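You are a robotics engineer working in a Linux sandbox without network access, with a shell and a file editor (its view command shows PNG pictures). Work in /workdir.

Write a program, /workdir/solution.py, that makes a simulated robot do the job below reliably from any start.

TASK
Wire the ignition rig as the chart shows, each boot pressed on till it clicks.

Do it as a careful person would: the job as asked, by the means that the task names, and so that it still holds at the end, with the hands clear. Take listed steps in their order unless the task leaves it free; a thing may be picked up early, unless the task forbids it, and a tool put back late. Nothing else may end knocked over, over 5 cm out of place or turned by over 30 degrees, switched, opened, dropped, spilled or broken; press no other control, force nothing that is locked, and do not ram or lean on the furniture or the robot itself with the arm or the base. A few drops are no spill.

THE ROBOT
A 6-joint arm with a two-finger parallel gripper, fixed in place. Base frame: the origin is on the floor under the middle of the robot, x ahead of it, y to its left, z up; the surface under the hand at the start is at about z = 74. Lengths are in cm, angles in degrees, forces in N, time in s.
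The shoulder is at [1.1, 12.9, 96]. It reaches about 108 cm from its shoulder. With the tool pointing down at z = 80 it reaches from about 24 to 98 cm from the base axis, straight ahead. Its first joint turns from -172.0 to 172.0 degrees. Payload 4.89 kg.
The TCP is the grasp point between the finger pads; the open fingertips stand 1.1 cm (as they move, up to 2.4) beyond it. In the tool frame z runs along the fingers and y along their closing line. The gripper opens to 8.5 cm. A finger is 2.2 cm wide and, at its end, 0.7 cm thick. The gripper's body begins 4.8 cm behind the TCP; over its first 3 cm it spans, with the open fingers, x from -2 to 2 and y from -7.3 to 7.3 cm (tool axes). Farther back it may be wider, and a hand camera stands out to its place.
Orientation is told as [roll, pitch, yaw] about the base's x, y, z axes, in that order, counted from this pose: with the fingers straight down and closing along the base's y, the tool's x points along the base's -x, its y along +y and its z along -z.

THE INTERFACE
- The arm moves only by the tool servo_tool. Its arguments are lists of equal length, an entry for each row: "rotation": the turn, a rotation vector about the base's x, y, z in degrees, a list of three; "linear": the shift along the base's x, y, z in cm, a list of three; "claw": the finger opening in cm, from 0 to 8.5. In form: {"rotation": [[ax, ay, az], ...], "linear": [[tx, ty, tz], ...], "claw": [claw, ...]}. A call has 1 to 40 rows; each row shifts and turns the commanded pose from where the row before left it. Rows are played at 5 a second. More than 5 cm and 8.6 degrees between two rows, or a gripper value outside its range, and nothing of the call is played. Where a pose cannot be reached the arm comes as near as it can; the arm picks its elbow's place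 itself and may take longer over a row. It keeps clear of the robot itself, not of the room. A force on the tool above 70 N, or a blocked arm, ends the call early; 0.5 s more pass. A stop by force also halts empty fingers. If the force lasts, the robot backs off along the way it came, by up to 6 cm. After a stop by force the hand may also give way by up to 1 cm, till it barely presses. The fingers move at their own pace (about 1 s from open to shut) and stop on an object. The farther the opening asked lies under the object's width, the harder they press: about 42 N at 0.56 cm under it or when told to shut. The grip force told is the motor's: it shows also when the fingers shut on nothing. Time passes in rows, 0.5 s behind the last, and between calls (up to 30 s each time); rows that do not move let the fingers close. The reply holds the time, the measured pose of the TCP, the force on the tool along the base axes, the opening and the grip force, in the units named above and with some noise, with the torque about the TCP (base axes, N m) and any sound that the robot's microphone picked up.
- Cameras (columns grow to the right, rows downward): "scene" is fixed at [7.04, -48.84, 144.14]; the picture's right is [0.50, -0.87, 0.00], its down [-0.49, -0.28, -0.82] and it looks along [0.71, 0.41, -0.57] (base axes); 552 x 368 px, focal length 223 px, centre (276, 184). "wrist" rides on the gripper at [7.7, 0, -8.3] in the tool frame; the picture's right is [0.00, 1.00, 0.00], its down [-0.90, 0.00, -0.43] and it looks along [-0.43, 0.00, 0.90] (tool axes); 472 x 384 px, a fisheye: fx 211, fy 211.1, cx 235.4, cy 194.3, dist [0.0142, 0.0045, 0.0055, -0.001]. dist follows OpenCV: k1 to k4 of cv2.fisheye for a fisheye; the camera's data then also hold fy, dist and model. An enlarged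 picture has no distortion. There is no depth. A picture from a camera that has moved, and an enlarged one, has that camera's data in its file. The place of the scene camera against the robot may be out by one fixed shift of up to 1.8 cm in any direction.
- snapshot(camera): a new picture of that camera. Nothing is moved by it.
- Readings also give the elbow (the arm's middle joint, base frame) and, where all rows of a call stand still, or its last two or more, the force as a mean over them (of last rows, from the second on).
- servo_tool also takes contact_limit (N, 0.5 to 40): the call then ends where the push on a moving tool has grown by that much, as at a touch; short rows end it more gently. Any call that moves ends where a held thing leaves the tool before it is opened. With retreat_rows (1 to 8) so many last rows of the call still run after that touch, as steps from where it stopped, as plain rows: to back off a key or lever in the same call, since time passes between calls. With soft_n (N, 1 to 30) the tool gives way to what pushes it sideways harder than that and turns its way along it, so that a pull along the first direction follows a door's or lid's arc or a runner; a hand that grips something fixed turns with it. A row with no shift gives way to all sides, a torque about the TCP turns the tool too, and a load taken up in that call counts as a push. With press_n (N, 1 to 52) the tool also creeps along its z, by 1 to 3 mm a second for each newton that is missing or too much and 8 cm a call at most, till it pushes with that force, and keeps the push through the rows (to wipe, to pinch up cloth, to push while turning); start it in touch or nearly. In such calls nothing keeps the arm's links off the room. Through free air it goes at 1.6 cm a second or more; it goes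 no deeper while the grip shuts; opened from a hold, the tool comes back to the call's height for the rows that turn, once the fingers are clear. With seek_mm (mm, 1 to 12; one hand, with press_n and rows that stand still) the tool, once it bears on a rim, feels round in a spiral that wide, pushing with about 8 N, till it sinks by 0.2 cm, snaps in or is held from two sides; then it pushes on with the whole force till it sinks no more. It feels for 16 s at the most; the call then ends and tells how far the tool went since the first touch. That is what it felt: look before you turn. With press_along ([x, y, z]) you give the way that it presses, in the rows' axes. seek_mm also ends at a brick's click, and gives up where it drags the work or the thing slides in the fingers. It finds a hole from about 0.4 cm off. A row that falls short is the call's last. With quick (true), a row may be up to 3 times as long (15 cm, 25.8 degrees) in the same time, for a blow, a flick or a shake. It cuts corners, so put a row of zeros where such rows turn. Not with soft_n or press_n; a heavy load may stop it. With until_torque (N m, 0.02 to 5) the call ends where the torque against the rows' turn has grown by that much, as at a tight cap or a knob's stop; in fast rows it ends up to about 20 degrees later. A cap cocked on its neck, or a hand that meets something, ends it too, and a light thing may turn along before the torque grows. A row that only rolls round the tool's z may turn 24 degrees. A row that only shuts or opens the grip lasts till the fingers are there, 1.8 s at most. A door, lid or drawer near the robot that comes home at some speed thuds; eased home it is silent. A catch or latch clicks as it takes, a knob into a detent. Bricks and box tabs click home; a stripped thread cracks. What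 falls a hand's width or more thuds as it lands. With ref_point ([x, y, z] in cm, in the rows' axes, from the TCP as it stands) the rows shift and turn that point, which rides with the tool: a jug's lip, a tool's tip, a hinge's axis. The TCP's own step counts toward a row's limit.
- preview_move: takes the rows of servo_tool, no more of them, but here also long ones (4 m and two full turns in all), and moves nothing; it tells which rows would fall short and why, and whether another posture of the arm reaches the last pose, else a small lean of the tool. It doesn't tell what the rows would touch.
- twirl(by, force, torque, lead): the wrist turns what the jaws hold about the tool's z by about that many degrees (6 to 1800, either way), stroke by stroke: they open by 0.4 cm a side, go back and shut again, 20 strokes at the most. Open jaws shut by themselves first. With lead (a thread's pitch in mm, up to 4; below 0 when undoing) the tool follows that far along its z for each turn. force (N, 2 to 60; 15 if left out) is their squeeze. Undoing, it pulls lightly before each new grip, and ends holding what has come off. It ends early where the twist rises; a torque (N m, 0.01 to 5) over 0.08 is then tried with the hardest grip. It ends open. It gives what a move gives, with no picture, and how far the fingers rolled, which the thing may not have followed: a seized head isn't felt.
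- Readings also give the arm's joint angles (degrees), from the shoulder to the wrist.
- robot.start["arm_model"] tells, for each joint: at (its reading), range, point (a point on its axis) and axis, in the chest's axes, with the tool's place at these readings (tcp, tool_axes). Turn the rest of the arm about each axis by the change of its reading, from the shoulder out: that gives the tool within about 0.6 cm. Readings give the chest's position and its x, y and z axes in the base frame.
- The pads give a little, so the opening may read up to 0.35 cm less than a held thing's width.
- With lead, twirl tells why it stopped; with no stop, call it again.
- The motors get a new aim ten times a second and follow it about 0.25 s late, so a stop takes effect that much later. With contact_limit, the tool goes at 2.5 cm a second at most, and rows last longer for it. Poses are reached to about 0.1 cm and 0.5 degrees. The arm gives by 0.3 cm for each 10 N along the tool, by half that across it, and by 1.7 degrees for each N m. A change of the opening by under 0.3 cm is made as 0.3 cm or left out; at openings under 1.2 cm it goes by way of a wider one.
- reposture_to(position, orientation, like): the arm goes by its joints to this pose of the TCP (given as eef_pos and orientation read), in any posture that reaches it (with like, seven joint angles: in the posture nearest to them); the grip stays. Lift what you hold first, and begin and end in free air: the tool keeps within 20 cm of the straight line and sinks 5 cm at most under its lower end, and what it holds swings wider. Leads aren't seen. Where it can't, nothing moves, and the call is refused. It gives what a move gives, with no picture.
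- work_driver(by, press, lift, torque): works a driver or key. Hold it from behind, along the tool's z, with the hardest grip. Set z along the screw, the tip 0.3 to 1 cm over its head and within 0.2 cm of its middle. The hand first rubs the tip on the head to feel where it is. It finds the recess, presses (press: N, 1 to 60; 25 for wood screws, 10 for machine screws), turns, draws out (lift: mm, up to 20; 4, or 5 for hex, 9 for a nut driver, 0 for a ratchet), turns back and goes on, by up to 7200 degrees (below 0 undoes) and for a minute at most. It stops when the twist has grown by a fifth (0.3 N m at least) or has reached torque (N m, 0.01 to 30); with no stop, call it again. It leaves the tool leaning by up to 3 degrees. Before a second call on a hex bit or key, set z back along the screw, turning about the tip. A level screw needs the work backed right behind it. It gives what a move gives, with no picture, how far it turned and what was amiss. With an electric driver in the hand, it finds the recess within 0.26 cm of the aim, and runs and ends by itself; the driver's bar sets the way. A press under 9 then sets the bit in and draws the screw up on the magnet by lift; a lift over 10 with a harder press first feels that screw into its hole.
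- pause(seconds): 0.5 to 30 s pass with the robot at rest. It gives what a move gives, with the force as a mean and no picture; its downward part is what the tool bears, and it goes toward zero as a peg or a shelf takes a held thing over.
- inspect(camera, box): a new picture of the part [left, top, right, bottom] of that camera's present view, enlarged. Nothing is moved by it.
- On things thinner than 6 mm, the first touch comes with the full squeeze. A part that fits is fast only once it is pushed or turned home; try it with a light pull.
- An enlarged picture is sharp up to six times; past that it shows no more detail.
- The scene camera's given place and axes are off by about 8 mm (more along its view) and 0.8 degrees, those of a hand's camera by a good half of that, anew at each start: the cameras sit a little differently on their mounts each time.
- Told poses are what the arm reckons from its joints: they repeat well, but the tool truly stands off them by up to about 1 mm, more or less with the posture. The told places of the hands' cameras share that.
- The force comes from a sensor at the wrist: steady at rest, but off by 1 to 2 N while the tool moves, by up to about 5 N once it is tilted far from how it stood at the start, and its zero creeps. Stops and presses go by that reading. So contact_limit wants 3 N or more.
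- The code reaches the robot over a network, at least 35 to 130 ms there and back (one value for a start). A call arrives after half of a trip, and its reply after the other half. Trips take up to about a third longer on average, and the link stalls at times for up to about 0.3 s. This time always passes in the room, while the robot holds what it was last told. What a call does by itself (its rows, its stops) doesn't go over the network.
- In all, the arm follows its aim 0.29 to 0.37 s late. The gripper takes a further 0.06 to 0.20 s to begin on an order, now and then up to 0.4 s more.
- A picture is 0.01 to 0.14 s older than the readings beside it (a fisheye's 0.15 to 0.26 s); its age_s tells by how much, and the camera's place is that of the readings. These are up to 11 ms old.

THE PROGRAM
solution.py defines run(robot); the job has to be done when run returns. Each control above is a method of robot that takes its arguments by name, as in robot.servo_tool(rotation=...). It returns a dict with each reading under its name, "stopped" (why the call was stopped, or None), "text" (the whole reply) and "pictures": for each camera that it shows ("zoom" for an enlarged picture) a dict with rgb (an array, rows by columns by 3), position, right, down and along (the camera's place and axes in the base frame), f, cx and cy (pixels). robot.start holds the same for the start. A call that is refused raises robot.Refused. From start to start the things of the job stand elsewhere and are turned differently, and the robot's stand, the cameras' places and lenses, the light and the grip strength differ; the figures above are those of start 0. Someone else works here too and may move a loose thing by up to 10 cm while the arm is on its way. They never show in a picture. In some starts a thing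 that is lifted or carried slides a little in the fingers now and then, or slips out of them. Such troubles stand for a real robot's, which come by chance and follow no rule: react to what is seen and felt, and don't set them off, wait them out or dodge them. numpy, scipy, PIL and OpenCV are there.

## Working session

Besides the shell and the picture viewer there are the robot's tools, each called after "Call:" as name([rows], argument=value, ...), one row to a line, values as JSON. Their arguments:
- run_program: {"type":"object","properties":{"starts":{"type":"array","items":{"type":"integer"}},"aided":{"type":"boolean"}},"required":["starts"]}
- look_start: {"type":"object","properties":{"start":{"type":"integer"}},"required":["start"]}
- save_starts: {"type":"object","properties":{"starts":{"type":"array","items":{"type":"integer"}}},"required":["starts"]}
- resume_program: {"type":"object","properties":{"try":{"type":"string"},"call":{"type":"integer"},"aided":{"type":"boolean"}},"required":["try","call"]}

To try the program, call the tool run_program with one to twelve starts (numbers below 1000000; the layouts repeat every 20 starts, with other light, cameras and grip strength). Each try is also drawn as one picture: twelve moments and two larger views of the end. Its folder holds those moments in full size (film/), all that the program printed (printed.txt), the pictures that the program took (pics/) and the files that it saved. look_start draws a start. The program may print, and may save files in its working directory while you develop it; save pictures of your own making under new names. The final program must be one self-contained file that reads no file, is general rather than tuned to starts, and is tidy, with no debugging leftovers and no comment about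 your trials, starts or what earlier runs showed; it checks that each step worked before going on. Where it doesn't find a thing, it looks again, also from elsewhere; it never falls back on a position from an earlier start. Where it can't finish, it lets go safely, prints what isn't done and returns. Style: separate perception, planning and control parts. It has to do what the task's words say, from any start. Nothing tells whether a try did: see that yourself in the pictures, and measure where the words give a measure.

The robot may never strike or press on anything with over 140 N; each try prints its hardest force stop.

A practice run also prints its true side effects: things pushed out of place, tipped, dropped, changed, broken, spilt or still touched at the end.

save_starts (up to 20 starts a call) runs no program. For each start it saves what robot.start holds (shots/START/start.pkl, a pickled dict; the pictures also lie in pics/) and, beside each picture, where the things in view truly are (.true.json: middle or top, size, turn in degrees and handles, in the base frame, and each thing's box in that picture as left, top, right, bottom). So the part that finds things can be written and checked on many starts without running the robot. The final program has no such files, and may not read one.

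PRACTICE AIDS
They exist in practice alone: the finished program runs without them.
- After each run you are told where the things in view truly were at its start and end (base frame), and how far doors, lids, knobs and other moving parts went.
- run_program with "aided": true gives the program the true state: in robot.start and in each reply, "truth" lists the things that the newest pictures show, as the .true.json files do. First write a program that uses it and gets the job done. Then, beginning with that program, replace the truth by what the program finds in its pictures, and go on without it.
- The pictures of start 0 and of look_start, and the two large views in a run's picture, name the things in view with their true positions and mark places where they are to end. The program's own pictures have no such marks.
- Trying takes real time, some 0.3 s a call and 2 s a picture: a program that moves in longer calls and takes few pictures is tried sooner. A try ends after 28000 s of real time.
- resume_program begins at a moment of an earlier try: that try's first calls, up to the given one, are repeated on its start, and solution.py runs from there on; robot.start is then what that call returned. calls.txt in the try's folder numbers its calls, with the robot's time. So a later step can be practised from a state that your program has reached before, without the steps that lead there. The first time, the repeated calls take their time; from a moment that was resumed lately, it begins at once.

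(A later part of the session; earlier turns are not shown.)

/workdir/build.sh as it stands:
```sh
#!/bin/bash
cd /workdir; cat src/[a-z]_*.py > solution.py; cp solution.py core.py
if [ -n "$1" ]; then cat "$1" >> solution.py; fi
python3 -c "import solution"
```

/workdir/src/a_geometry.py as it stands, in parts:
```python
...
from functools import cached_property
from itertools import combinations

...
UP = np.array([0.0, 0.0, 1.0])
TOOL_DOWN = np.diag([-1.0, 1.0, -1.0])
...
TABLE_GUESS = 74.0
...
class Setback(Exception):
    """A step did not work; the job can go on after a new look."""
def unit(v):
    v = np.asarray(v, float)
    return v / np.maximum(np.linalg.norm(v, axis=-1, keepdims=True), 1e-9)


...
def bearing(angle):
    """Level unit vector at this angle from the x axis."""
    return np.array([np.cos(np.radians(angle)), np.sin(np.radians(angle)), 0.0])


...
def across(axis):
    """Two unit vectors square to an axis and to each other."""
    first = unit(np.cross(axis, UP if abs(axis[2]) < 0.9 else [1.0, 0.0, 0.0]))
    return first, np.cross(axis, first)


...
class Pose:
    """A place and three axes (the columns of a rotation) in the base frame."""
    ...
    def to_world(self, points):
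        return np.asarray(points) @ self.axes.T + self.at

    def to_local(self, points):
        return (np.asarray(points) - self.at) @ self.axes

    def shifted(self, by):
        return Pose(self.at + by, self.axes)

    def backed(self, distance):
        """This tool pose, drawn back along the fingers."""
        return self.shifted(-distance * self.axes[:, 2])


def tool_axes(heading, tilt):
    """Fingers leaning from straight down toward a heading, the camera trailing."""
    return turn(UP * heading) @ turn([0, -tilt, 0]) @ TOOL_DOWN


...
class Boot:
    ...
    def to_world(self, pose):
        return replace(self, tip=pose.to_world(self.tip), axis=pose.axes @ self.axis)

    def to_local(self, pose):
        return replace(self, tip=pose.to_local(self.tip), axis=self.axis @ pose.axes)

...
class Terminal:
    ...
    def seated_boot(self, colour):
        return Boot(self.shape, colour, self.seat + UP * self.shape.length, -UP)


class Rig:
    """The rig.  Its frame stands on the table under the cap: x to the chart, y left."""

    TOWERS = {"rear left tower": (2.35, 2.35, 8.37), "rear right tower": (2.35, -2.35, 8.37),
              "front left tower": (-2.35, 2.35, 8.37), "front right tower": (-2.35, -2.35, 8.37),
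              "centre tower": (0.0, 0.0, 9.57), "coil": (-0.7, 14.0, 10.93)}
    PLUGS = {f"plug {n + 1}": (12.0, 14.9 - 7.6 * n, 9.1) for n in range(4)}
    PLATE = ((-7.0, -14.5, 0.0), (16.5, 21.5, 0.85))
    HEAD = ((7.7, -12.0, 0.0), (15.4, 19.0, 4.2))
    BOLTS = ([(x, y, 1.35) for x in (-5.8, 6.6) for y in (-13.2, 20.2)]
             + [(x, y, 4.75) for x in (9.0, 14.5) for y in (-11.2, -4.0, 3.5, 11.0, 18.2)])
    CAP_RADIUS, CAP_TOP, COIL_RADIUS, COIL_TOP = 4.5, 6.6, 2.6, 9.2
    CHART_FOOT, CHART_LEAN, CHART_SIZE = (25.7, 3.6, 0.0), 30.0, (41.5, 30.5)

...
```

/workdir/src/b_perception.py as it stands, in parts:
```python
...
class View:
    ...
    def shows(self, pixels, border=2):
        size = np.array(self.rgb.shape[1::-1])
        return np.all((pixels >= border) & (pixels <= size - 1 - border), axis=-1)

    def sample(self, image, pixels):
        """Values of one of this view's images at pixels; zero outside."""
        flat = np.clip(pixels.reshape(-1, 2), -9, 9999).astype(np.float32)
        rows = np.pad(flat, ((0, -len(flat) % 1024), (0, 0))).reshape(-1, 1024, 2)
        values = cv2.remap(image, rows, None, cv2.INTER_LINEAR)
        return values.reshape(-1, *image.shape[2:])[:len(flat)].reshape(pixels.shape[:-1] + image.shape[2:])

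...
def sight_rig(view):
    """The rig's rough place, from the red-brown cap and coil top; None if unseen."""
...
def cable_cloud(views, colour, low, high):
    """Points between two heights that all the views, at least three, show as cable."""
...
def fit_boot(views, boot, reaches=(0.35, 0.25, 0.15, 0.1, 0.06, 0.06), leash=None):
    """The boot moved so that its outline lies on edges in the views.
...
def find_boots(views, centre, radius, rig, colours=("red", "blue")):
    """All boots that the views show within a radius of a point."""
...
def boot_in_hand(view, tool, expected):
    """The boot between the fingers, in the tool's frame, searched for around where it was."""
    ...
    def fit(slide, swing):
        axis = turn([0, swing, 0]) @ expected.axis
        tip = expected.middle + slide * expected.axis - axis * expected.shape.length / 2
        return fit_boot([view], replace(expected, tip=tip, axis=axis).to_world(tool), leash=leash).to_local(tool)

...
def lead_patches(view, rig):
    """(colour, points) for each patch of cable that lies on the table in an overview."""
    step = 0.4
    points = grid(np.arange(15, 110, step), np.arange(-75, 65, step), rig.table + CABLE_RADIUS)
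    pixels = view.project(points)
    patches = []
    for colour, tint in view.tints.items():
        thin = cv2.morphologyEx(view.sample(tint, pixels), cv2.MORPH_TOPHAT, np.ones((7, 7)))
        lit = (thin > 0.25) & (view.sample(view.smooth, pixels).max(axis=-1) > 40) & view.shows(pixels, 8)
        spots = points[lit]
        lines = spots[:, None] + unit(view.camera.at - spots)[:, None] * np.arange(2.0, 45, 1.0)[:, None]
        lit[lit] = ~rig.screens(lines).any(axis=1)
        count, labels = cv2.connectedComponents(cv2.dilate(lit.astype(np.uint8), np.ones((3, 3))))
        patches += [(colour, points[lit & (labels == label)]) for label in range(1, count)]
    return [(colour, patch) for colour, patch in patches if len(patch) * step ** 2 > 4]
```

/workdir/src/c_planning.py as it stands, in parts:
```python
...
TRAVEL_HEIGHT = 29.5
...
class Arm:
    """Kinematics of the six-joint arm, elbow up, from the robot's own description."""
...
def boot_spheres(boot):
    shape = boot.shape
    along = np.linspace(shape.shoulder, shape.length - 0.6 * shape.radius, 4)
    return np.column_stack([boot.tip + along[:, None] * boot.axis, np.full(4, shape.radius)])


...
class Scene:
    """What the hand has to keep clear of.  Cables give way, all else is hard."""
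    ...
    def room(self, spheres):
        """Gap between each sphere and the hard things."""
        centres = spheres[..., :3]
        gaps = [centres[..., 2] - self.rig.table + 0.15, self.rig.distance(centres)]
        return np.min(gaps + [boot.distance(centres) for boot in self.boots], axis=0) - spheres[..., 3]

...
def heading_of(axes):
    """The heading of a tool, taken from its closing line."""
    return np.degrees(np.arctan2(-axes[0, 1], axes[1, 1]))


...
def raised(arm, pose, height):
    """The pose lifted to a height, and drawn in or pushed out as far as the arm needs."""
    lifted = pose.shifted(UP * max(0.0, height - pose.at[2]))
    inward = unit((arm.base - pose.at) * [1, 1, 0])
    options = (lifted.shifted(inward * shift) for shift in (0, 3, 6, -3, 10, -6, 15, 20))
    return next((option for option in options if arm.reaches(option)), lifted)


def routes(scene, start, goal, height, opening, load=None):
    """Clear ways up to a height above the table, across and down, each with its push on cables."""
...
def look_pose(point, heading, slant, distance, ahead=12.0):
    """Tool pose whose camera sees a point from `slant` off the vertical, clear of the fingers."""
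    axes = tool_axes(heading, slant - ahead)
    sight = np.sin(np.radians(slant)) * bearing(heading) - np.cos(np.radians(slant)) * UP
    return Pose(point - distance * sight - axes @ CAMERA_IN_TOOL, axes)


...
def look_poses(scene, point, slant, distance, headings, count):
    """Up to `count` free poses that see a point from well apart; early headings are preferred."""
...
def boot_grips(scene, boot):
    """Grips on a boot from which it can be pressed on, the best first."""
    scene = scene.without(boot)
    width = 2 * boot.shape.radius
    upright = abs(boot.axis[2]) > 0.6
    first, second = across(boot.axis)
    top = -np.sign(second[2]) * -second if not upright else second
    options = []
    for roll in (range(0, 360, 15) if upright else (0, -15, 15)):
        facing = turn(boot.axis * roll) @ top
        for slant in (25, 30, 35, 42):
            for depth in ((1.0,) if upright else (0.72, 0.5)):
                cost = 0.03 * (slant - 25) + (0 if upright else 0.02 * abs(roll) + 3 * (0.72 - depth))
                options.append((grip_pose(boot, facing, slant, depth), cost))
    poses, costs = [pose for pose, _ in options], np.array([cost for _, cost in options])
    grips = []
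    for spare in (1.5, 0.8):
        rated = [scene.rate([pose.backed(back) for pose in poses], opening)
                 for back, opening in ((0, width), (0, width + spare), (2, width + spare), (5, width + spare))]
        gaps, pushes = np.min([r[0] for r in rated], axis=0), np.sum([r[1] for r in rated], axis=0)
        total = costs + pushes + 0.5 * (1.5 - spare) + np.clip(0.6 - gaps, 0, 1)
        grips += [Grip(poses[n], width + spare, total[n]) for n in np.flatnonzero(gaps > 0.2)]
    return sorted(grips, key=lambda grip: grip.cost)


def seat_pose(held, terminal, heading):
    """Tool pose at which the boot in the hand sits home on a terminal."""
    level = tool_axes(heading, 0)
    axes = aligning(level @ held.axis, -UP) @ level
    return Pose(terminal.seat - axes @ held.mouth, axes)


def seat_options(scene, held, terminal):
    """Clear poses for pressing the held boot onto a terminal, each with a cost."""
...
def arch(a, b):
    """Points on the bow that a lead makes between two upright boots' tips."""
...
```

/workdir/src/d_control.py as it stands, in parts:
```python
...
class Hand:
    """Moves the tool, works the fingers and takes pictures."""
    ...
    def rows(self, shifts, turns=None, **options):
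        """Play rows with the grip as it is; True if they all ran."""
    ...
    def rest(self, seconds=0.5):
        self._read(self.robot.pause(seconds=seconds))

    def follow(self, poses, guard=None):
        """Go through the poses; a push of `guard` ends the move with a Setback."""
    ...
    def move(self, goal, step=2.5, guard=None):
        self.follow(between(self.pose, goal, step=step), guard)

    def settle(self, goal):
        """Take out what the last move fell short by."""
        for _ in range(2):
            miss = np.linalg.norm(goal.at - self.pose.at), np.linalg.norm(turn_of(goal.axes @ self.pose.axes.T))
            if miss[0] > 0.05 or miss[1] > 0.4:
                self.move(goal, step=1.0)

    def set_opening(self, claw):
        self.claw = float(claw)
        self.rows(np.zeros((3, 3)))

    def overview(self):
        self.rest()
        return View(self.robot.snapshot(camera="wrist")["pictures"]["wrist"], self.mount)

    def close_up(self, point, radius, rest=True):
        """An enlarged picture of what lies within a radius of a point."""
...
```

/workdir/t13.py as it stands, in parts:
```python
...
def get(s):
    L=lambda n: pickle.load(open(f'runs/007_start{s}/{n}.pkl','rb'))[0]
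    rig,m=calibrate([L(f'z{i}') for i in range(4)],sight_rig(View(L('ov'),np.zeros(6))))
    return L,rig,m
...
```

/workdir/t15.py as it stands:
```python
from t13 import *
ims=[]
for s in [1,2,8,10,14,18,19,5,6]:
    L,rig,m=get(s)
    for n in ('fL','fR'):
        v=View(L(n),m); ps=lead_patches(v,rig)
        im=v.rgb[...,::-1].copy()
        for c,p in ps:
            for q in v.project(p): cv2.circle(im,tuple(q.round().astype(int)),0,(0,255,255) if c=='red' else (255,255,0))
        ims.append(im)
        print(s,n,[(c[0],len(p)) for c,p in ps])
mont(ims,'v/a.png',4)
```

View /workdir/v/a.png

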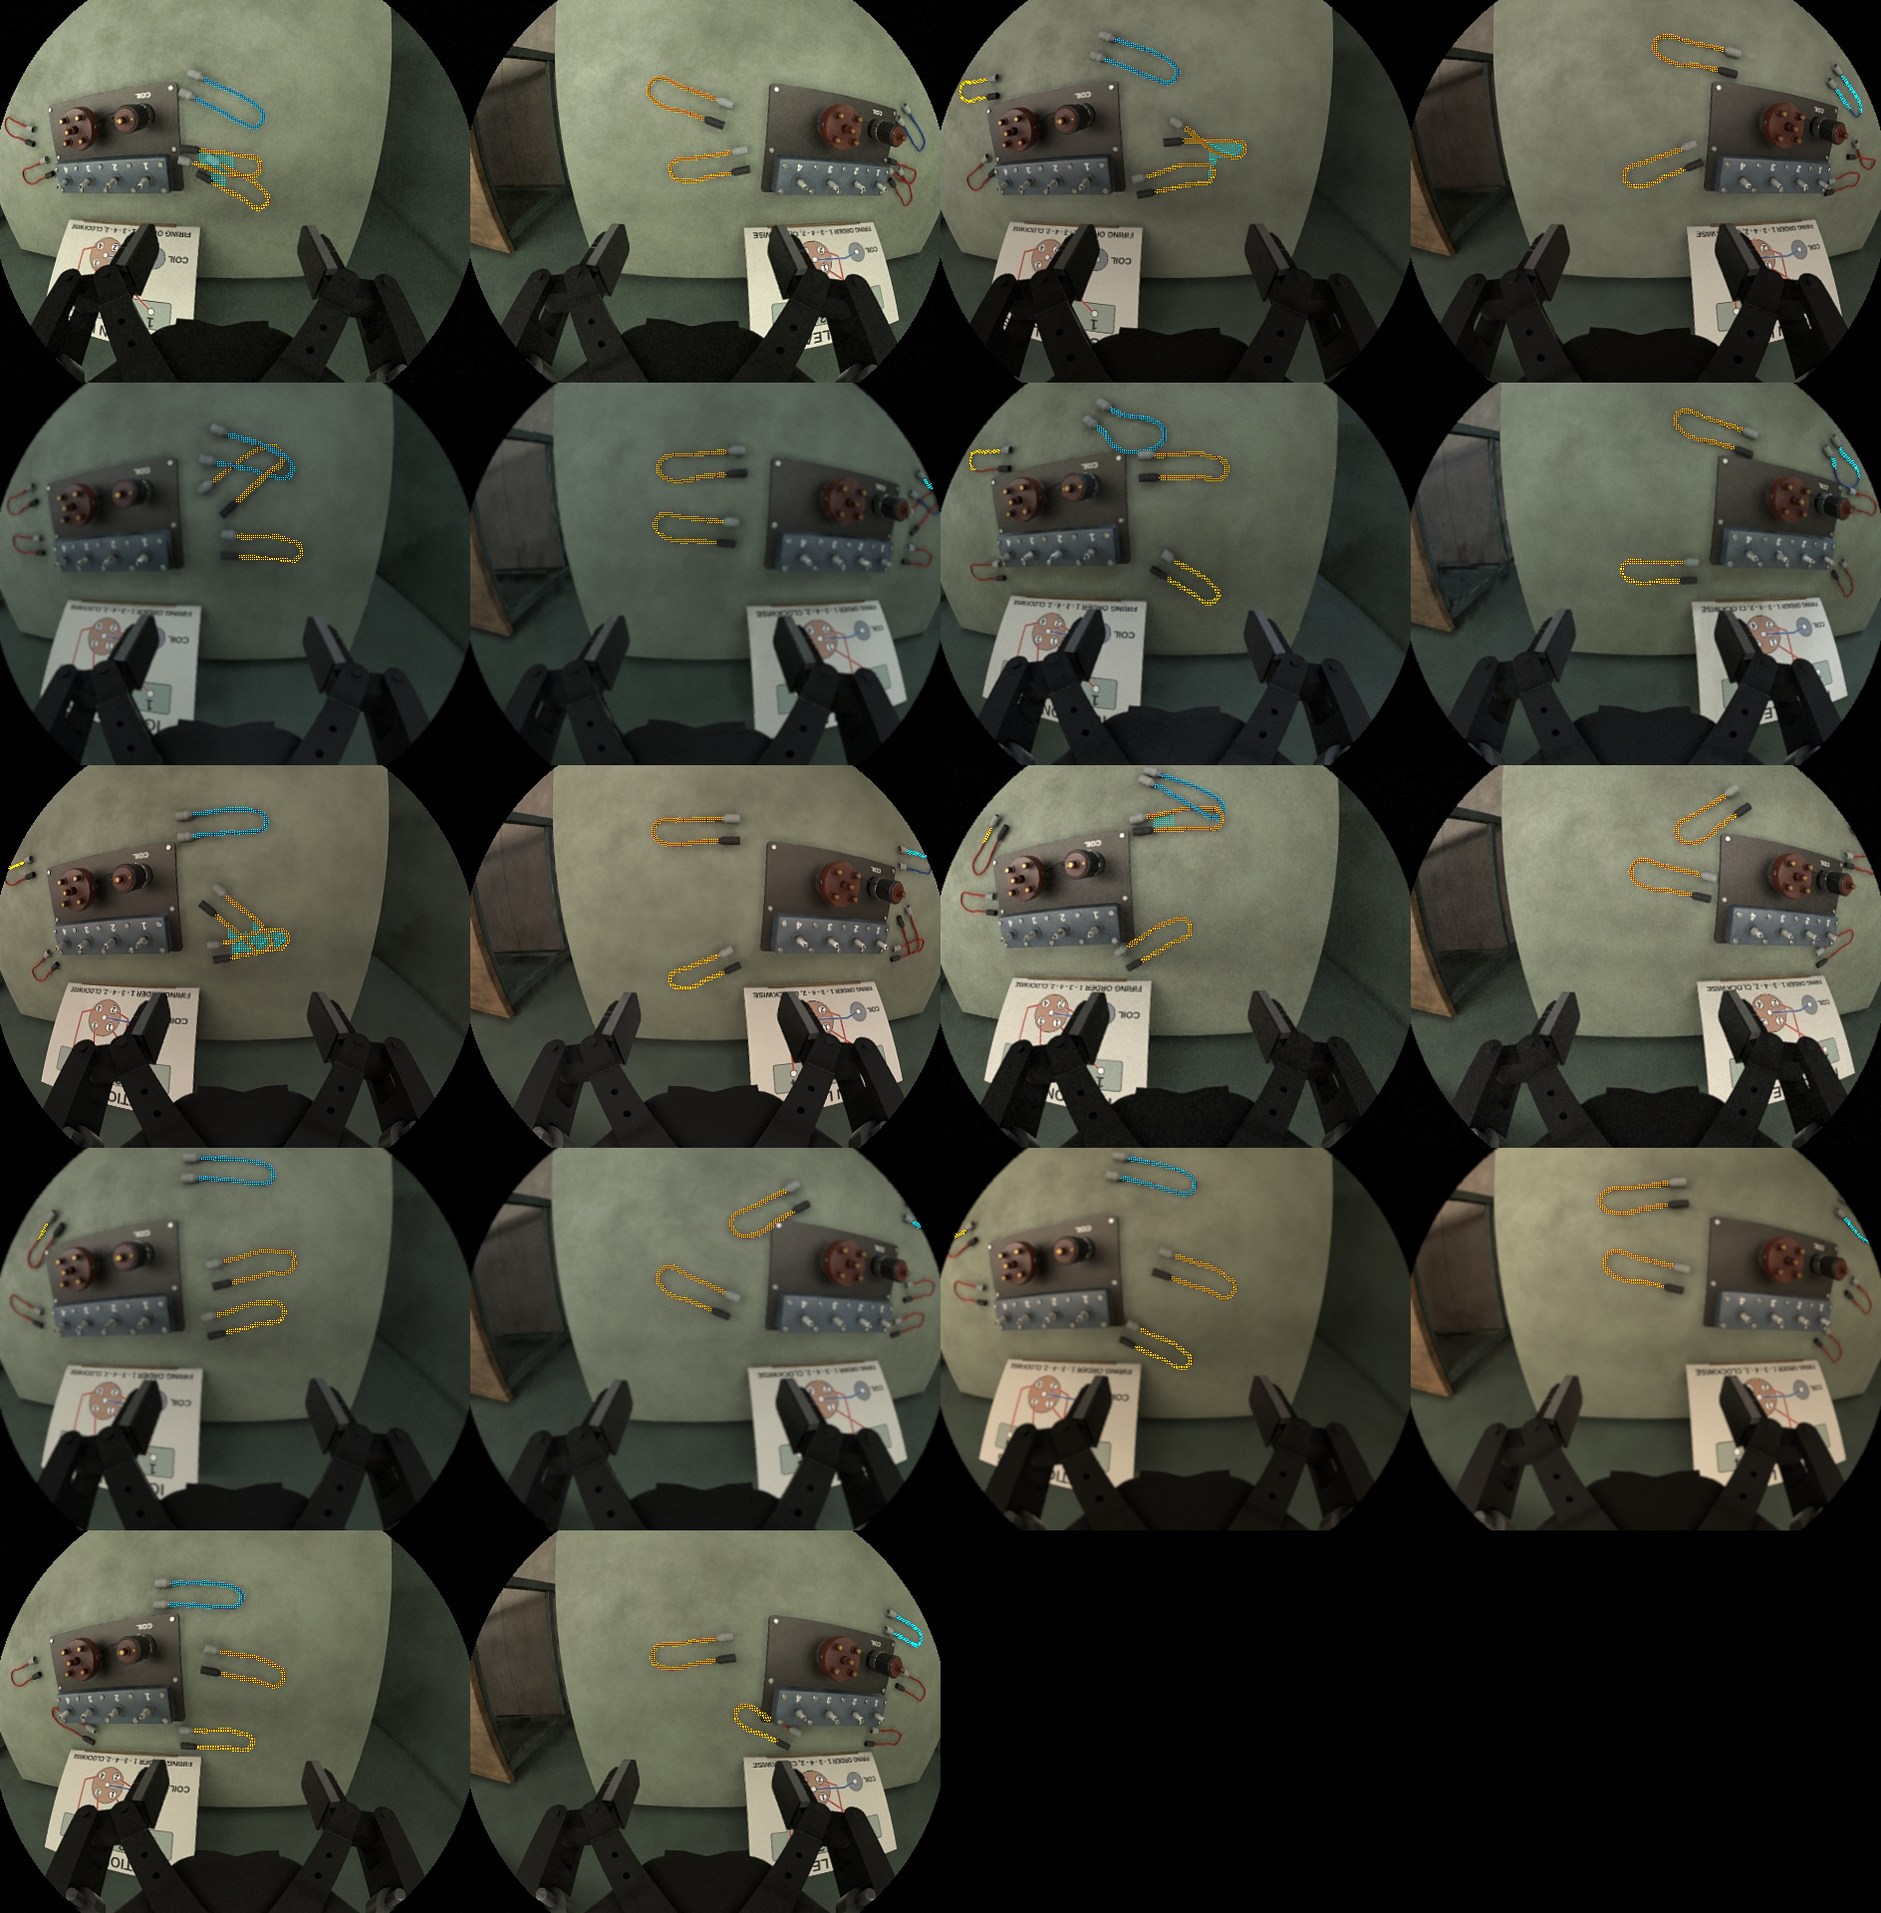

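```bash
cd /workdir && python3 - <<'E'
p='src/b_perception.py'
s=open(p).read()
s=s.replace('''        thin = cv2.morphologyEx(view.sample(tint, pixels), cv2.MORPH_TOPHAT, np.ones((7, 7)))
        lit = (thin > 0.25) & (view.sample(view.smooth, pixels).max(axis=-1) > 40) & view.shows(pixels, 8)
''','''        tint, bright = view.sample(tint, pixels), view.sample(view.smooth, pixels).max(axis=-1) > 40
        thin = cv2.morphologyEx(np.maximum(tint, np.median(tint[bright])), cv2.MORPH_TOPHAT, np.ones((7, 7)))
        lit = (thin > 0.25) & bright & view.shows(pixels, 8)
''')
open(p,'w').write(s)
p='src/c_planning.py'
s=open(p).read()
s=s.replace("    top = -np.sign(second[2]) * -second if not upright else second\n","    top = second if second[2] >= 0 else -second\n")
s=s.replace("    first, second = across(boot.axis)\n    top","    _, second = across(boot.axis)\n    top")
s+='''

def calibration_poses(rig):
    """Poses that see the cap and the coil from all round, and from both sides of the lens's axis."""
    middle = rig.frame.to_world([0, 6.5, 9])
    poses = []
    for heading, slant, distance, ahead, aside in ((0, 15, 29, 12, 13), (100, 30, 28, 25, 10), (0, 10, 42, 12, 0),
                                                   (0, 15, 29, 12, -13), (-100, 30, 28, 25, 10), (0, 45, 38, 12, 0)):
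        pose = look_pose(middle, rig.yaw + heading, slant, distance, ahead)
        poses.append(pose.shifted(aside * pose.axes[:, 1]))
    return middle, poses
'''
open(p,'w').write(s)
p='src/d_control.py'
s=open(p).read()
s+='''
    def nudge(self, shift):
        """A small step, after which the force is read at rest."""
        self.rows([shift, np.zeros(3), np.zeros(3), np.zeros(3)])

    def press(self, held, terminal):
        """Push the held boot down over a terminal, yielding sideways; True at the click.

        The push is taken off again in any case.
        """
        self.rest()
        zero, clicked = self.force, False
        for _ in range(45):
            push, sunk = self.force - zero, terminal.top[2] - self.pose.to_world(held.mouth)[2]
            if clicked or self.stopped or sunk > terminal.depth + 1.2 or push[2] > (56 if sunk > 0.6 else 22):
                break
            give = 0.012 * push[:2]
            self.nudge([*(give / max(1.0, np.linalg.norm(give) / 0.12)), -0.25])
            clicked = "click" in self.heard
        for _ in range(5):
            push = self.force - zero
            if np.linalg.norm(push) < 2.5:
                break
            self.nudge(push * [0.012, 0.012, 0.028])
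        return clicked
'''
open(p,'w').write(s)
E
cat > src/e_job.py <<'E'


class Job:
    """The steps of the job, and what is known to be done."""

    def __init__(self, robot):
        self.hand, self.arm = Hand(robot), Arm(robot.start)
        self.rig = None
        self.leads = []
        self.seated = {}

    # ---- Getting about ------------------------------------------------------

    def scene(self, boots=(), cables=()):
        """The rig with what is fitted to it, and these further boots and cables."""
        bows = [arch(self.seated[a].tip, self.seated[b].tip) for _, a, b in self.leads
                if a in self.seated and b in self.seated]
        return Scene(self.arm, self.rig, (*self.seated.values(), *boots),
                     np.concatenate([np.zeros((0, 3)), *bows, *cables]))

    def travel(self, goal, scene=None, load=None):
        for poses, _ in routes(scene or self.scene(), self.hand.pose, goal, TRAVEL_HEIGHT, self.hand.opening, load):
            return self.hand.follow(poses)
        raise Setback("there is no clear way for the hand")

    # ---- Looking ------------------------------------------------------------

    def find_rig(self):
        hand = self.hand
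        height = TABLE_GUESS + 40
        for x, y in ((62, -8), (62, -28), (62, 12), (45, -8), (75, -8)):
            hand.move(hand.pose.shifted(UP * (height - hand.pose.at[2])), step=4)
            hand.move(Pose(np.array([x, y, height]), TOOL_DOWN), step=4)
            self.rig = sight_rig(hand.overview())
            if self.rig is None:
                continue
            middle, poses = calibration_poses(self.rig)
            pictures = []
            for pose in filter(self.arm.reaches, poses):
                self.travel(pose)
                pictures.append(hand.close_up(middle, 12.5).picture)
            found = calibrate(pictures, self.rig)
            if found:
                self.rig, hand.mount = found
                return
        raise Setback("the rig was not found")

    def read_chart(self):
        """Fill in the leads as (colour, first terminal, second terminal), the rear towers' first."""
        middle = self.rig.chart.to_world([0, 16, 0])
        for heading, slant, distance in ((0, 55, 40), (15, 45, 36), (-15, 60, 46)):
            self.travel(look_pose(middle, self.rig.yaw + heading, slant, distance, ahead=25))
            towers = read_chart(self.hand.close_up(middle, 17), self.rig)
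            if towers:
                leads = [("red", plug, tower) for plug, tower in towers.items()] + [("blue", "coil", "centre tower")]
                self.leads = sorted(leads, key=lambda lead: -Rig.TOWERS[lead[2]][0])
                return
        raise Setback("the chart could not be read")

    def survey(self, point, radius, slant, headings, top):
        """The loose boots and the cables up to height `top` round a point, seen from several sides."""
        views = []
        for pose in look_poses(self.scene(), point, slant, 28, headings, 3):
            self.travel(pose)
            views.append(self.hand.close_up(point, radius))
        if len(views) < 3:
            raise Setback("a place cannot be seen from enough sides")
        boots = [boot for boot in find_boots(views, point, radius + 2, self.rig)
                 if all(seated.distance(boot.middle) > 0 for seated in self.seated.values())]
        return boots, [cable_cloud(views, colour, self.rig.table - 0.3, self.rig.table + top) for colour in ("red", "blue")]

    def loose_patches(self, colour):
        """Patches of cable on the table, left and right of the rig."""
        for side in (35, -28):
            self.travel(raised(self.arm, Pose(self.rig.frame.to_world([-3, side, 0]), tool_axes(self.rig.yaw, 5)),
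                               self.rig.table + 38))
            patches = [patch for kind, patch in lead_patches(self.hand.overview(), self.rig)
                       if kind == colour and (self.rig.frame.to_local(patch)[:, 1].mean() - 3.5) * side > 0]
            yield from sorted(patches, key=lambda patch: abs(len(patch) - 175))

    # ---- Handling -----------------------------------------------------------

    def held_now(self, expected):
        """The boot as it sits in the fingers now."""
        hand = self.hand
        view = hand.close_up(hand.pose.to_world(expected.middle), 3.2)
        if abs(hand.opening - 2 * expected.shape.radius) > 0.3:
            raise Setback("the boot is not in the fingers")
        held = boot_in_hand(view, hand.pose, expected)
        if held.support < 0.4:
            raise Setback("the boot is not seen in the fingers")
        return held

    def pick(self, scene, boot):
        """Take a boot; gives it in the tool's frame."""
        hand = self.hand
        ways = [(grip.cost + 0.3 * push, grip, poses) for grip in boot_grips(scene, boot)[:12] for poses, push in
                islice(routes(scene, hand.pose, grip.pose.backed(5), TRAVEL_HEIGHT, grip.opening), 1)]
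        if not ways:
            raise Setback("a boot cannot be got at")
        _, grip, poses = min(ways, key=lambda way: way[0])
        hand.set_opening(grip.opening)
        hand.follow(poses)
        seen = fit_boot([hand.close_up(boot.middle, 4)], boot, leash=lambda fit: 0.3 * (fit.middle - boot.middle))
        if seen.support < 0.4 or np.linalg.norm(seen.middle - boot.middle) > 0.3:
            raise Setback("the boot has moved")
        hand.move(grip.pose, step=1.2, guard=15)
        hand.settle(grip.pose)
        hand.set_opening(0)
        local = seen.to_local(hand.pose)
        return self.held_now(replace(local, tip=local.tip * [1, 0, 1], axis=unit(local.axis * [1, 0, 1])))

    def press_on(self, held, terminal, heading):
        """From above a terminal: press the boot on, let go and draw back."""
        hand = self.hand
        for along, aside in ((0, 0), (0.3, 0), (-0.3, 0), (0, 0.3), (0, -0.3)):
            held = self.held_now(held)
            seat = seat_pose(held, terminal, heading).shifted(along * bearing(heading) + aside * bearing(heading + 90))
            hand.move(seat.shifted(UP * (terminal.depth + 0.5)), step=1.0, guard=15)
            hand.settle(seat.shifted(UP * (terminal.depth + 0.5)))
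            if hand.press(held, terminal):
                self.seated[terminal.name] = terminal.seated_boot(held.colour)
                hand.set_opening(2 * held.shape.radius + 0.9)
                hand.move(hand.pose.backed(7), step=1.2)
                return
            hand.move(seat.shifted(UP * (terminal.depth + 2)), step=1.0)
        raise Setback(f"the boot did not click onto the {terminal.name}")

    def fit_first_end(self, colour, terminal):
        hand = self.hand
        for patch in self.loose_patches(colour):
            middle = (patch.min(axis=0) + patch.max(axis=0)) / 2
            boots, cables = self.survey(middle, np.linalg.norm(patch - middle, axis=1).max() + 5, 30,
                                        (0, 90, -90, 45, -45, 135, -135), 7)
            wanted = [boot for boot in boots if boot.colour == colour and boot.shape is terminal.shape]
            if wanted:
                break
        else:
            raise Setback(f"no loose {colour} lead was found")
        boot = wanted[0]
        held = self.pick(self.scene(boots, cables), boot)
        partner = min((other for other in boots if other is not boot and other.colour == colour),
                      key=lambda other: np.linalg.norm(other.tip - boot.tip)).to_local(hand.pose)
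        upright = seat_pose(held, terminal, heading_of(hand.pose.axes)).axes
        self.travel(raised(self.arm, Pose(hand.pose.at, upright), self.rig.table + TRAVEL_HEIGHT), load=held)
        scene = self.scene()
        ways = []
        for pose, cost in seat_options(scene, held, terminal):
            hanging = boot_spheres(replace(partner, tip=held.tip + [0, np.copysign(4.4, partner.tip[1]), 0], axis=held.axis).to_world(pose))
            cost += np.clip(3.0 - scene.room(hanging + [0, 0, 1, 0]).min(), 0, 9)
            ways.append((cost, pose))
        for _, pose in sorted(ways, key=lambda way: way[0]):
            for poses, _ in routes(scene, hand.pose, pose.shifted(UP * (terminal.depth + 2)), TRAVEL_HEIGHT, hand.opening, held):
                hand.follow(poses)
                return self.press_on(held, terminal, heading_of(pose.axes))
        raise Setback(f"the {terminal.name} cannot be got at")

    def fit_second_end(self, colour, first, terminal):
        hand = self.hand
        boots, cables = self.survey(first.top + 3 * UP, 11, 55, (0, 50, -50, 90, -90, 25, -25), 27)
        wanted = [boot for boot in boots if boot.colour == colour and boot.shape is terminal.shape]
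        if not wanted:
            raise Setback(f"the free end of the lead on the {first.name} was not found")
        boot = min(wanted, key=lambda boot: np.linalg.norm(boot.middle - first.top))
        held = self.pick(self.scene(boots, cables), boot)
        scene = self.scene()
        own = replace(scene, cables=np.concatenate([scene.cables, arch(self.seated[first.name].tip, terminal.seated_boot(colour).tip)[:-12]]))
        ways = []
        for pose, cost in seat_options(own, held, terminal):
            twist = abs((heading_of(pose.axes) - heading_of(hand.pose.axes) + 180) % 360 - 180)
            ways.append((cost + 0.01 * twist, pose))
        best = []
        for cost, pose in sorted(ways, key=lambda way: way[0])[:6]:
            for height in (14, 18, 22, 25):
                for poses, push in islice(routes(scene, hand.pose, pose.shifted(UP * (terminal.depth + 2)), height, hand.opening, held), 1):
                    best.append((cost + 0.3 * push + 0.05 * height + 0.03 * len(poses), pose, poses))
        if not best:
            raise Setback(f"the {terminal.name} cannot be got at")
        _, pose, poses = min(best, key=lambda way: way[0])
        hand.follow(poses, guard=10)
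        self.press_on(held, terminal, heading_of(pose.axes))

    def work(self):
        self.find_rig()
        self.read_chart()
        for colour, first, second in self.leads:
            self.fit_first_end(colour, self.rig.terminals[first])
            self.fit_second_end(colour, self.rig.terminals[first], self.rig.terminals[second])
        self.travel(raised(self.arm, self.hand.pose, self.rig.table + TRAVEL_HEIGHT))


def run(robot):
    Job(robot).work()
E
sed -i 's/^from itertools import combinations/from itertools import combinations, islice/' src/a_geometry.py
cat > dev_log.py <<'E'


# ---- dev logging ----
import pickle, time, traceback
_log = open('log.txt', 'w'); _n = [0]; _H = [None]
def L(*a):
    with np.printoptions(precision=2, suppress=True, linewidth=200):
        print(f'[{_n[0]}]', *a, file=_log, flush=True)
def B(b): 
    with np.printoptions(precision=2, suppress=True): return f'<{b.colour} {b.shape.name} mid {b.middle} ax {b.axis} s {b.support:.2f}>'
def show(x):
    if isinstance(x, Boot): return B(x)
    if isinstance(x, Terminal): return x.name
    if isinstance(x, Pose): 
        return f'P({np.round(x.at,1)} h{heading_of(x.axes):.0f} z{np.round(x.axes[:,2],2)})'
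    if isinstance(x, np.ndarray): return f'arr{x.shape}' if x.size > 6 else str(np.round(x, 2))
    if isinstance(x, (list, tuple)): return '[' + ', '.join(map(show, x[:12])) + ']'
    if isinstance(x, (str, int, float, bool)) or x is None: return str(round(x, 2) if isinstance(x, float) else x)
    return type(x).__name__
def wrap(owner, name, dump=False, skip=1):
    f = getattr(owner, name) if isinstance(owner, type) else owner[name]
    def g(*a, **k):
        t = time.process_time()
        if isinstance(owner, type): L('>', name, *map(show, a[skip:]))
        try: r = f(*a, **k)
        except Setback as e:
            L('!', name, e); raise
        if r is not None: L('<', name, show(r), f'{time.process_time()-t:.1f}s')
        if dump:
            strip = lambda x: ('view', x.picture, _H[0].mount) if isinstance(x, View) else [strip(y) for y in x] if isinstance(x, list) else x
            pickle.dump(_plain([strip(x) for x in a] + [r]), open(f'{name}_{_n[0]:04d}.pkl', 'wb'))
        return r
    if isinstance(owner, type): setattr(owner, name, g)
    else: owner[name] = g
def _plain(x):
    if isinstance(x, Boot): return ('boot', x.shape.name, x.colour, x.tip, x.axis, x.support)
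    if isinstance(x, Pose): return ('pose', x.at, x.axes)
    if isinstance(x, Rig): return ('rig', x.frame.at, x.yaw)
    if isinstance(x, list): return [_plain(y) for y in x]
    return x
class Spy:
    def __init__(self, robot): self._r = robot; self.start = robot.start; self.Refused = robot.Refused
    def __getattr__(self, name):
        f = getattr(self._r, name)
        def g(**k):
            r = f(**k); _n[0] += 1
            if r.get('stopped') or r.get('heard'): L('   reply', name, r.get('stopped'), r.get('heard'), r.get('force'))
            return r
        return g
for _name in [n for n in vars(Job) if not n.startswith('_') and n not in ('scene', 'travel', 'work') and callable(getattr(Job, n)) and not __import__('inspect').isgeneratorfunction(getattr(Job, n))]: wrap(Job, _name)
wrap(Hand, 'press')
wrap(globals(), 'find_boots', True); wrap(globals(), 'boot_in_hand', True)
_nudge = Hand.nudge
def nudge(self, shift):
    _nudge(self, shift); L('     nudge', np.array(shift), 'at', self.pose.at, 'F', self.force, 'op', self.opening)
Hand.nudge = nudge
_init = Hand.__init__
def init(self, robot): _init(self, robot); _H[0] = self
Hand.__init__ = init
_cal = calibrate
def calibrate(p, r):
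    x = _cal(p, r); L('calibrate', len(p), x and (x[0].frame.at, round(x[0].yaw, 2), x[1])); return x
_run = run
def run(robot):
    try: _run(Spy(robot))
    except Exception:
        L(traceback.format_exc()); print(traceback.format_exc()[-400:])
    print('calls', _n[0], 'cpu', round(time.process_time()))
E
./build.sh dev_log.py; rm -f log.txt; python3 t15.py | head -4
```

```text
1 fL [('r', 361), ('b', 168)]
1 fR [('r', 161), ('r', 172)]
2 fL [('r', 155), ('r', 173), ('r', 182), ('b', 177)]
2 fR [('r', 179), ('r', 173), ('b', 107), ('b', 60)]
```

Call:
run_program(starts=[5])

```text
start 5: the program ran to its end; ended at 136 s after 85 calls; force stops 1, the hardest at 70 N; side effects: ig lead b is still touched; picture: runs/009_start5/film.png
truly, at the start (base frame, cm): blue coil lead middle [42.2, 11.5, 74.4]; short tower boot middle [37.3, 3.8, 74.9], turned -98.0 degrees; short tower boot middle [41.5, 2.4, 74.9], turned -127.0 degrees; red plug lead middle [63.0, 20.5, 74.4]; short tower boot middle [58.0, 12.6, 74.9], turned -104.0 degrees; long plug boot middle [62.3, 11.6, 74.8], turned -110.0 degrees; red plug lead middle [79.6, 12.1, 74.4]; short tower boot middle [73.2, 5.2, 74.9], turned -114.0 degrees; long plug boot middle [77.3, 3.5, 74.8], turned -120.0 degrees; red plug lead middle [46.8, -48.4, 74.4]; short tower boot middle [43.5, -39.8, 74.9], turned -78.0 degrees; long plug boot middle [47.9, -39.6, 74.8], turned -31.0 degrees; red plug lead middle [60.8, -48.0, 74.4]; short tower boot middle [60.7, -38.7, 74.9], turned -98.0 degrees; long plug boot middle [64.9, -40.1, 74.8], turned -52.0 degrees
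truly, at the end (base frame, cm): blue coil lead middle [42.2, 11.5, 74.4]; short tower boot middle [37.3, 3.8, 74.9], turned -98.0 degrees; short tower boot middle [41.5, 2.4, 74.9], turned -127.0 degrees; red plug lead middle [64.6, -4.0, 96.4]; short tower boot middle [64.8, -4.2, 86.3], turned -71.0 degrees; long plug boot middle [68.6, -3.5, 89.6], turned -70.0 degrees; red plug lead middle [79.6, 12.1, 74.4]; short tower boot middle [73.2, 5.2, 74.9], turned -114.0 degrees; long plug boot middle [77.3, 3.5, 74.8], turned -120.0 degrees; red plug lead middle [60.8, -48.0, 74.4]
 "solution.py", line 1292, in g
    try: r = f(*a, **k)
             ~^^^^^^^^^
  File "solution.py", line 1191, in press_on
    held = self.held_now(held)
  File "solution.py", line 1292, in g
    try: r = f(*a, **k)
             ~^^^^^^^^^
  File "solution.py", line 1165, in held_now
    raise Setback("the boot is not seen in the fingers")
<run_path>.Setback: the boot is not seen in the fingers

calls 85 cpu 5
```

```bash
cd /workdir && cat runs/009_start5/log.txt | cut -c1-260 | head -70; ls runs/009_start5 runs/009_start5/pics | tr '\n' ' '; tail -25 runs/009_start5/calls.txt | cut -c1-200
```

```text
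[0] > find_rig
[22] calibrate 6 (array([ 56.59, -18.57,  73.91]), np.float64(0.06), array([-0.38, -0.01, -0.21, -0.21, -0.18, -0.16]))
[22] > read_chart
[25] > fit_first_end red plug 1
[28] > survey [62.8  20.   74.19] 12.25 30 [0, 90, -90, 45, -45, 135, -135] 7
[37] < find_boots [<red long mid [62.17 11.6  74.72] ax [-0.33 -0.94 -0.02] s 0.82>, <red short mid [57.85 12.6  74.86] ax [-0.33 -0.94 -0.05] s 0.73>] 2.8s
[37] < survey [[<red long mid [62.17 11.6  74.72] ax [-0.33 -0.94 -0.02] s 0.82>, <red short mid [57.85 12.6  74.86] ax [-0.33 -0.94 -0.05] s 0.73>], [arr(159, 3), []]] 2.9s
[37] > pick Scene <red long mid [62.17 11.6  74.72] ax [-0.33 -0.94 -0.02] s 0.82>
[44] > held_now <red long mid [-0.55 -0.    1.81] ax [ 0.42 -0.    0.91] s 1.00>
[46] < boot_in_hand <red long mid [-0.52  0.01  1.77] ax [ 0.39 -0.    0.92] s 0.81> 0.0s
[46] < held_now <red long mid [-0.52  0.01  1.77] ax [ 0.39 -0.    0.92] s 0.81> 0.0s
[46] < pick <red long mid [-0.52  0.01  1.77] ax [ 0.39 -0.    0.92] s 0.81> 0.4s
[48] > press_on <red long mid [-0.52  0.01  1.77] ax [ 0.39 -0.    0.92] s 0.81> plug 1 110.07
[48] > held_now <red long mid [-0.52  0.01  1.77] ax [ 0.39 -0.    0.92] s 0.81>
[50] < boot_in_hand <red long mid [-0.48  0.01  1.7 ] ax [ 0.42 -0.    0.91] s 0.58> 0.2s
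[50] < held_now <red long mid [-0.48  0.01  1.7 ] ax [ 0.42 -0.    0.91] s 0.58> 0.2s
[53] > press <red long mid [-0.48  0.01  1.7 ] ax [ 0.42 -0.    0.91] s 0.58> plug 1
[55]      nudge [ 0.    0.   -0.25] at [68.97 -4.76 86.75] F [ 1.  -1.6 -0.1] op 1.63
[56]      nudge [ 0.   -0.   -0.25] at [68.97 -4.76 86.53] F [ 1.7 -2.1  0. ] op 1.63
[57]      nudge [ 0.01 -0.01 -0.25] at [69.   -4.75 86.2 ] F [ 0.7 -1.7 -0.5] op 1.63
[58]      nudge [-0.   -0.   -0.25] at [68.99 -4.76 85.97] F [ 1.2 -2.2 -0.5] op 1.63
[59]      nudge [ 0.   -0.01 -0.25] at [68.98 -4.75 85.74] F [ 0.8 -2.5 -0.4] op 1.63
[60]      nudge [-0.   -0.01 -0.25] at [69.06 -4.63 85.59] F [3.3 1.4 2.5] op 1.63
[61]      nudge [ 0.03  0.03 -0.25] at [69.09 -4.64 85.39] F [1.9 1.5 3. ] op 1.63
[62]      nudge [ 0.01  0.03 -0.25] at [69.08 -4.61 85.16] F [1.3 1.2 3.7] op 1.63
[63]      nudge [ 0.    0.03 -0.25] at [69.09 -4.63 85.06] F [0.3 0.9 7.3] op 1.63
[64]      nudge [-0.01  0.03 -0.25] at [69.09 -4.63 84.99] F [ 1.9  1.1 11.2] op 1.63
[65]      nudge [ 0.01  0.03 -0.25] at [69.07 -4.64 84.69] F [ 1.2 -0.4 10.2] op 1.63
[66]    reply servo_tool None snap [0.3, -0.7, 12.9]
[66]      nudge [ 0.    0.01 -0.25] at [69.1  -4.63 84.52] F [ 0.3 -0.7 12.9] op 1.63
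[67]      nudge [-0.01  0.01 -0.25] at [69.1  -4.64 84.52] F [-0.9 -0.1 19.3] op 1.63
[68]      nudge [-0.02  0.01 -0.25] at [69.1  -4.65 84.51] F [-2.   0.3 23.9] op 1.63
[69]      nudge [-0.03  0.02 -0.25] at [69.11 -4.66 84.51] F [-3.1  1.  31.5] op 1.63
[70]      nudge [-0.05  0.03 -0.25] at [69.1  -4.66 84.51] F [-1.7  1.  36.1] op 1.63
[71]      nudge [-0.03  0.03 -0.25] at [69.1  -4.67 84.5 ] F [-3.   1.7 43.3] op 1.63
[72]      nudge [-0.05  0.04 -0.25] at [69.11 -4.67 84.46] F [-2.1 -1.  46.2] op 1.63
[73]      nudge [-0.04  0.   -0.25] at [69.07 -4.68 83.56] F [ 1.1 -2.8 30.1] op 1.6
[74]      nudge [ 0.   -0.02 -0.25] at [69.07 -4.69 83.55] F [ 0.8  0.9 38. ] op 1.6
[75]      nudge [-0.    0.03 -0.25] at [69.07 -4.69 83.55] F [ 1.2 -1.9 42.3] op 1.6
[76]      nudge [ 0.   -0.01 -0.25] at [69.07 -4.66 83.41] F [ 0.  -1.4 46.2] op 1.6
[77]      nudge [-0.01 -0.   -0.25] at [69.09 -4.66 82.48] F [ 4.7 -3.7 29. ] op 1.56
[78]      nudge [ 0.05 -0.03 -0.25] at [69.09 -4.66 82.47] F [ 1.1  0.1 35.2] op 1.56
[79]      nudge [ 0.    0.02 -0.25] at [69.1  -4.67 82.47] F [-1.2 -1.6 40. ] op 1.56
[80]      nudge [-0.03 -0.   -0.25] at [69.1  -4.65 82.4 ] F [-2.8 -0.9 45.9] op 1.56
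[81]    reply servo_tool stopped in row 3: the force on the tool passed its limit at 70 N (the readings are from after the stop); the commanded pose is now the measured one None [-2.5, -0.1, 1.5]
[81]      nudge [-0.04  0.   -0.25] at [69.09 -4.7  82.11] F [-2.5 -0.1  1.5] op 1.56
[82]      nudge [-0.04  0.01  0.05] at [69.09 -4.7  82.12] F [ 1.3 -1.6  0.4] op 1.56
[82] < press False 0.1s
[83]    reply servo_tool None pop [0.5, -1.9, -1.2]
[83] > held_now <red long mid [-0.48  0.01  1.7 ] ax [ 0.42 -0.    0.91] s 0.58>
[85] < boot_in_hand <red long mid [-1.34  0.01  1.03] ax [0.31 0.   0.95] s 0.37> 0.2s
[85] ! held_now the boot is not seen in the fingers
[85] ! press_on the boot is not seen in the fingers
[85] ! fit_first_end the boot is not seen in the fingers
[85] Traceback (most recent call last):
  File "solution.py", line 1332, in run
    try: _run(Spy(robot))
         ~~~~^^^^^^^^^^^^
  File "solution.py", line 1267, in run
    Job(robot).work()
    ~~~~~~~~~~~~~~~^^
  File "solution.py", line 1261, in work
    self.fit_first_end(colour, self.rig.terminals[first])
    ~~~~~~~~~~~~~~~~~~^^^^^^^^^^^^^^^^^^^^^^^^^^^^^^^^^^^
  File "solution.py", line 1292, in g
    try: r = f(*a, **k)
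             ~^^^^^^^^^
  File "solution.py", line 1229, in fit_first_end
    return self.press_on(held, terminal, heading_of(pose.axes))
           ~~~~~~~~~~~~~^^^^^^^^^^^^^^^^^^^^^^^^^^^^^^^^^^^^^^^
runs/009_start5: boot_in_hand_0046.pkl boot_in_hand_0050.pkl boot_in_hand_0085.pkl calls.txt film film.png find_boots_0037.pkl log.txt pics printed.txt solution.py  runs/009_start5/pics: 000_scene.json 000_scene.png 000_wrist.json 000_wrist.png 004_wrist.json 004_wrist.png 008_zoom.json 008_zoom.png 012_zoom.json 012_zoom.png 016_zoom.json 016_zoom.png 019_zoom.json 019_zoom.png 024_zoom.json 024_zoom.png 028_zoom.json 028_zoom.png 032_zoom.json 032_zoom.png 036_wrist.json 036_wrist.png 040_zoom.json 040_zoom.png 043_zoom.json 043_zoom.png 047_zoom.json 047_zoom.png 053_zoom.json 053_zoom.png 059_zoom.json 059_zoom.png 064_zoom.json 064_zoom.png 107_zoom.json 107_zoom.png 61 103.0 s servo_tool
62 104.4 s servo_tool
63 105.8 s servo_tool
64 107.3 s servo_tool
65 108.7 s servo_tool
66 110.2 s servo_tool
67 111.6 s servo_tool
68 113.0 s servo_tool
69 114.5 s servo_tool
70 115.9 s servo_tool
71 117.3 s servo_tool
72 118.8 s servo_tool
73 120.2 s servo_tool
74 121.7 s servo_tool
75 123.1 s servo_tool
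76 124.5 s servo_tool
77 126.0 s servo_tool
78 127.4 s servo_tool
79 128.8 s servo_tool
80 130.3 s servo_tool
81 131.3 s servo_tool
82 132.7 s servo_tool
83 134.9 s servo_tool
84 136.0 s pause
85 136.0 s inspect
```

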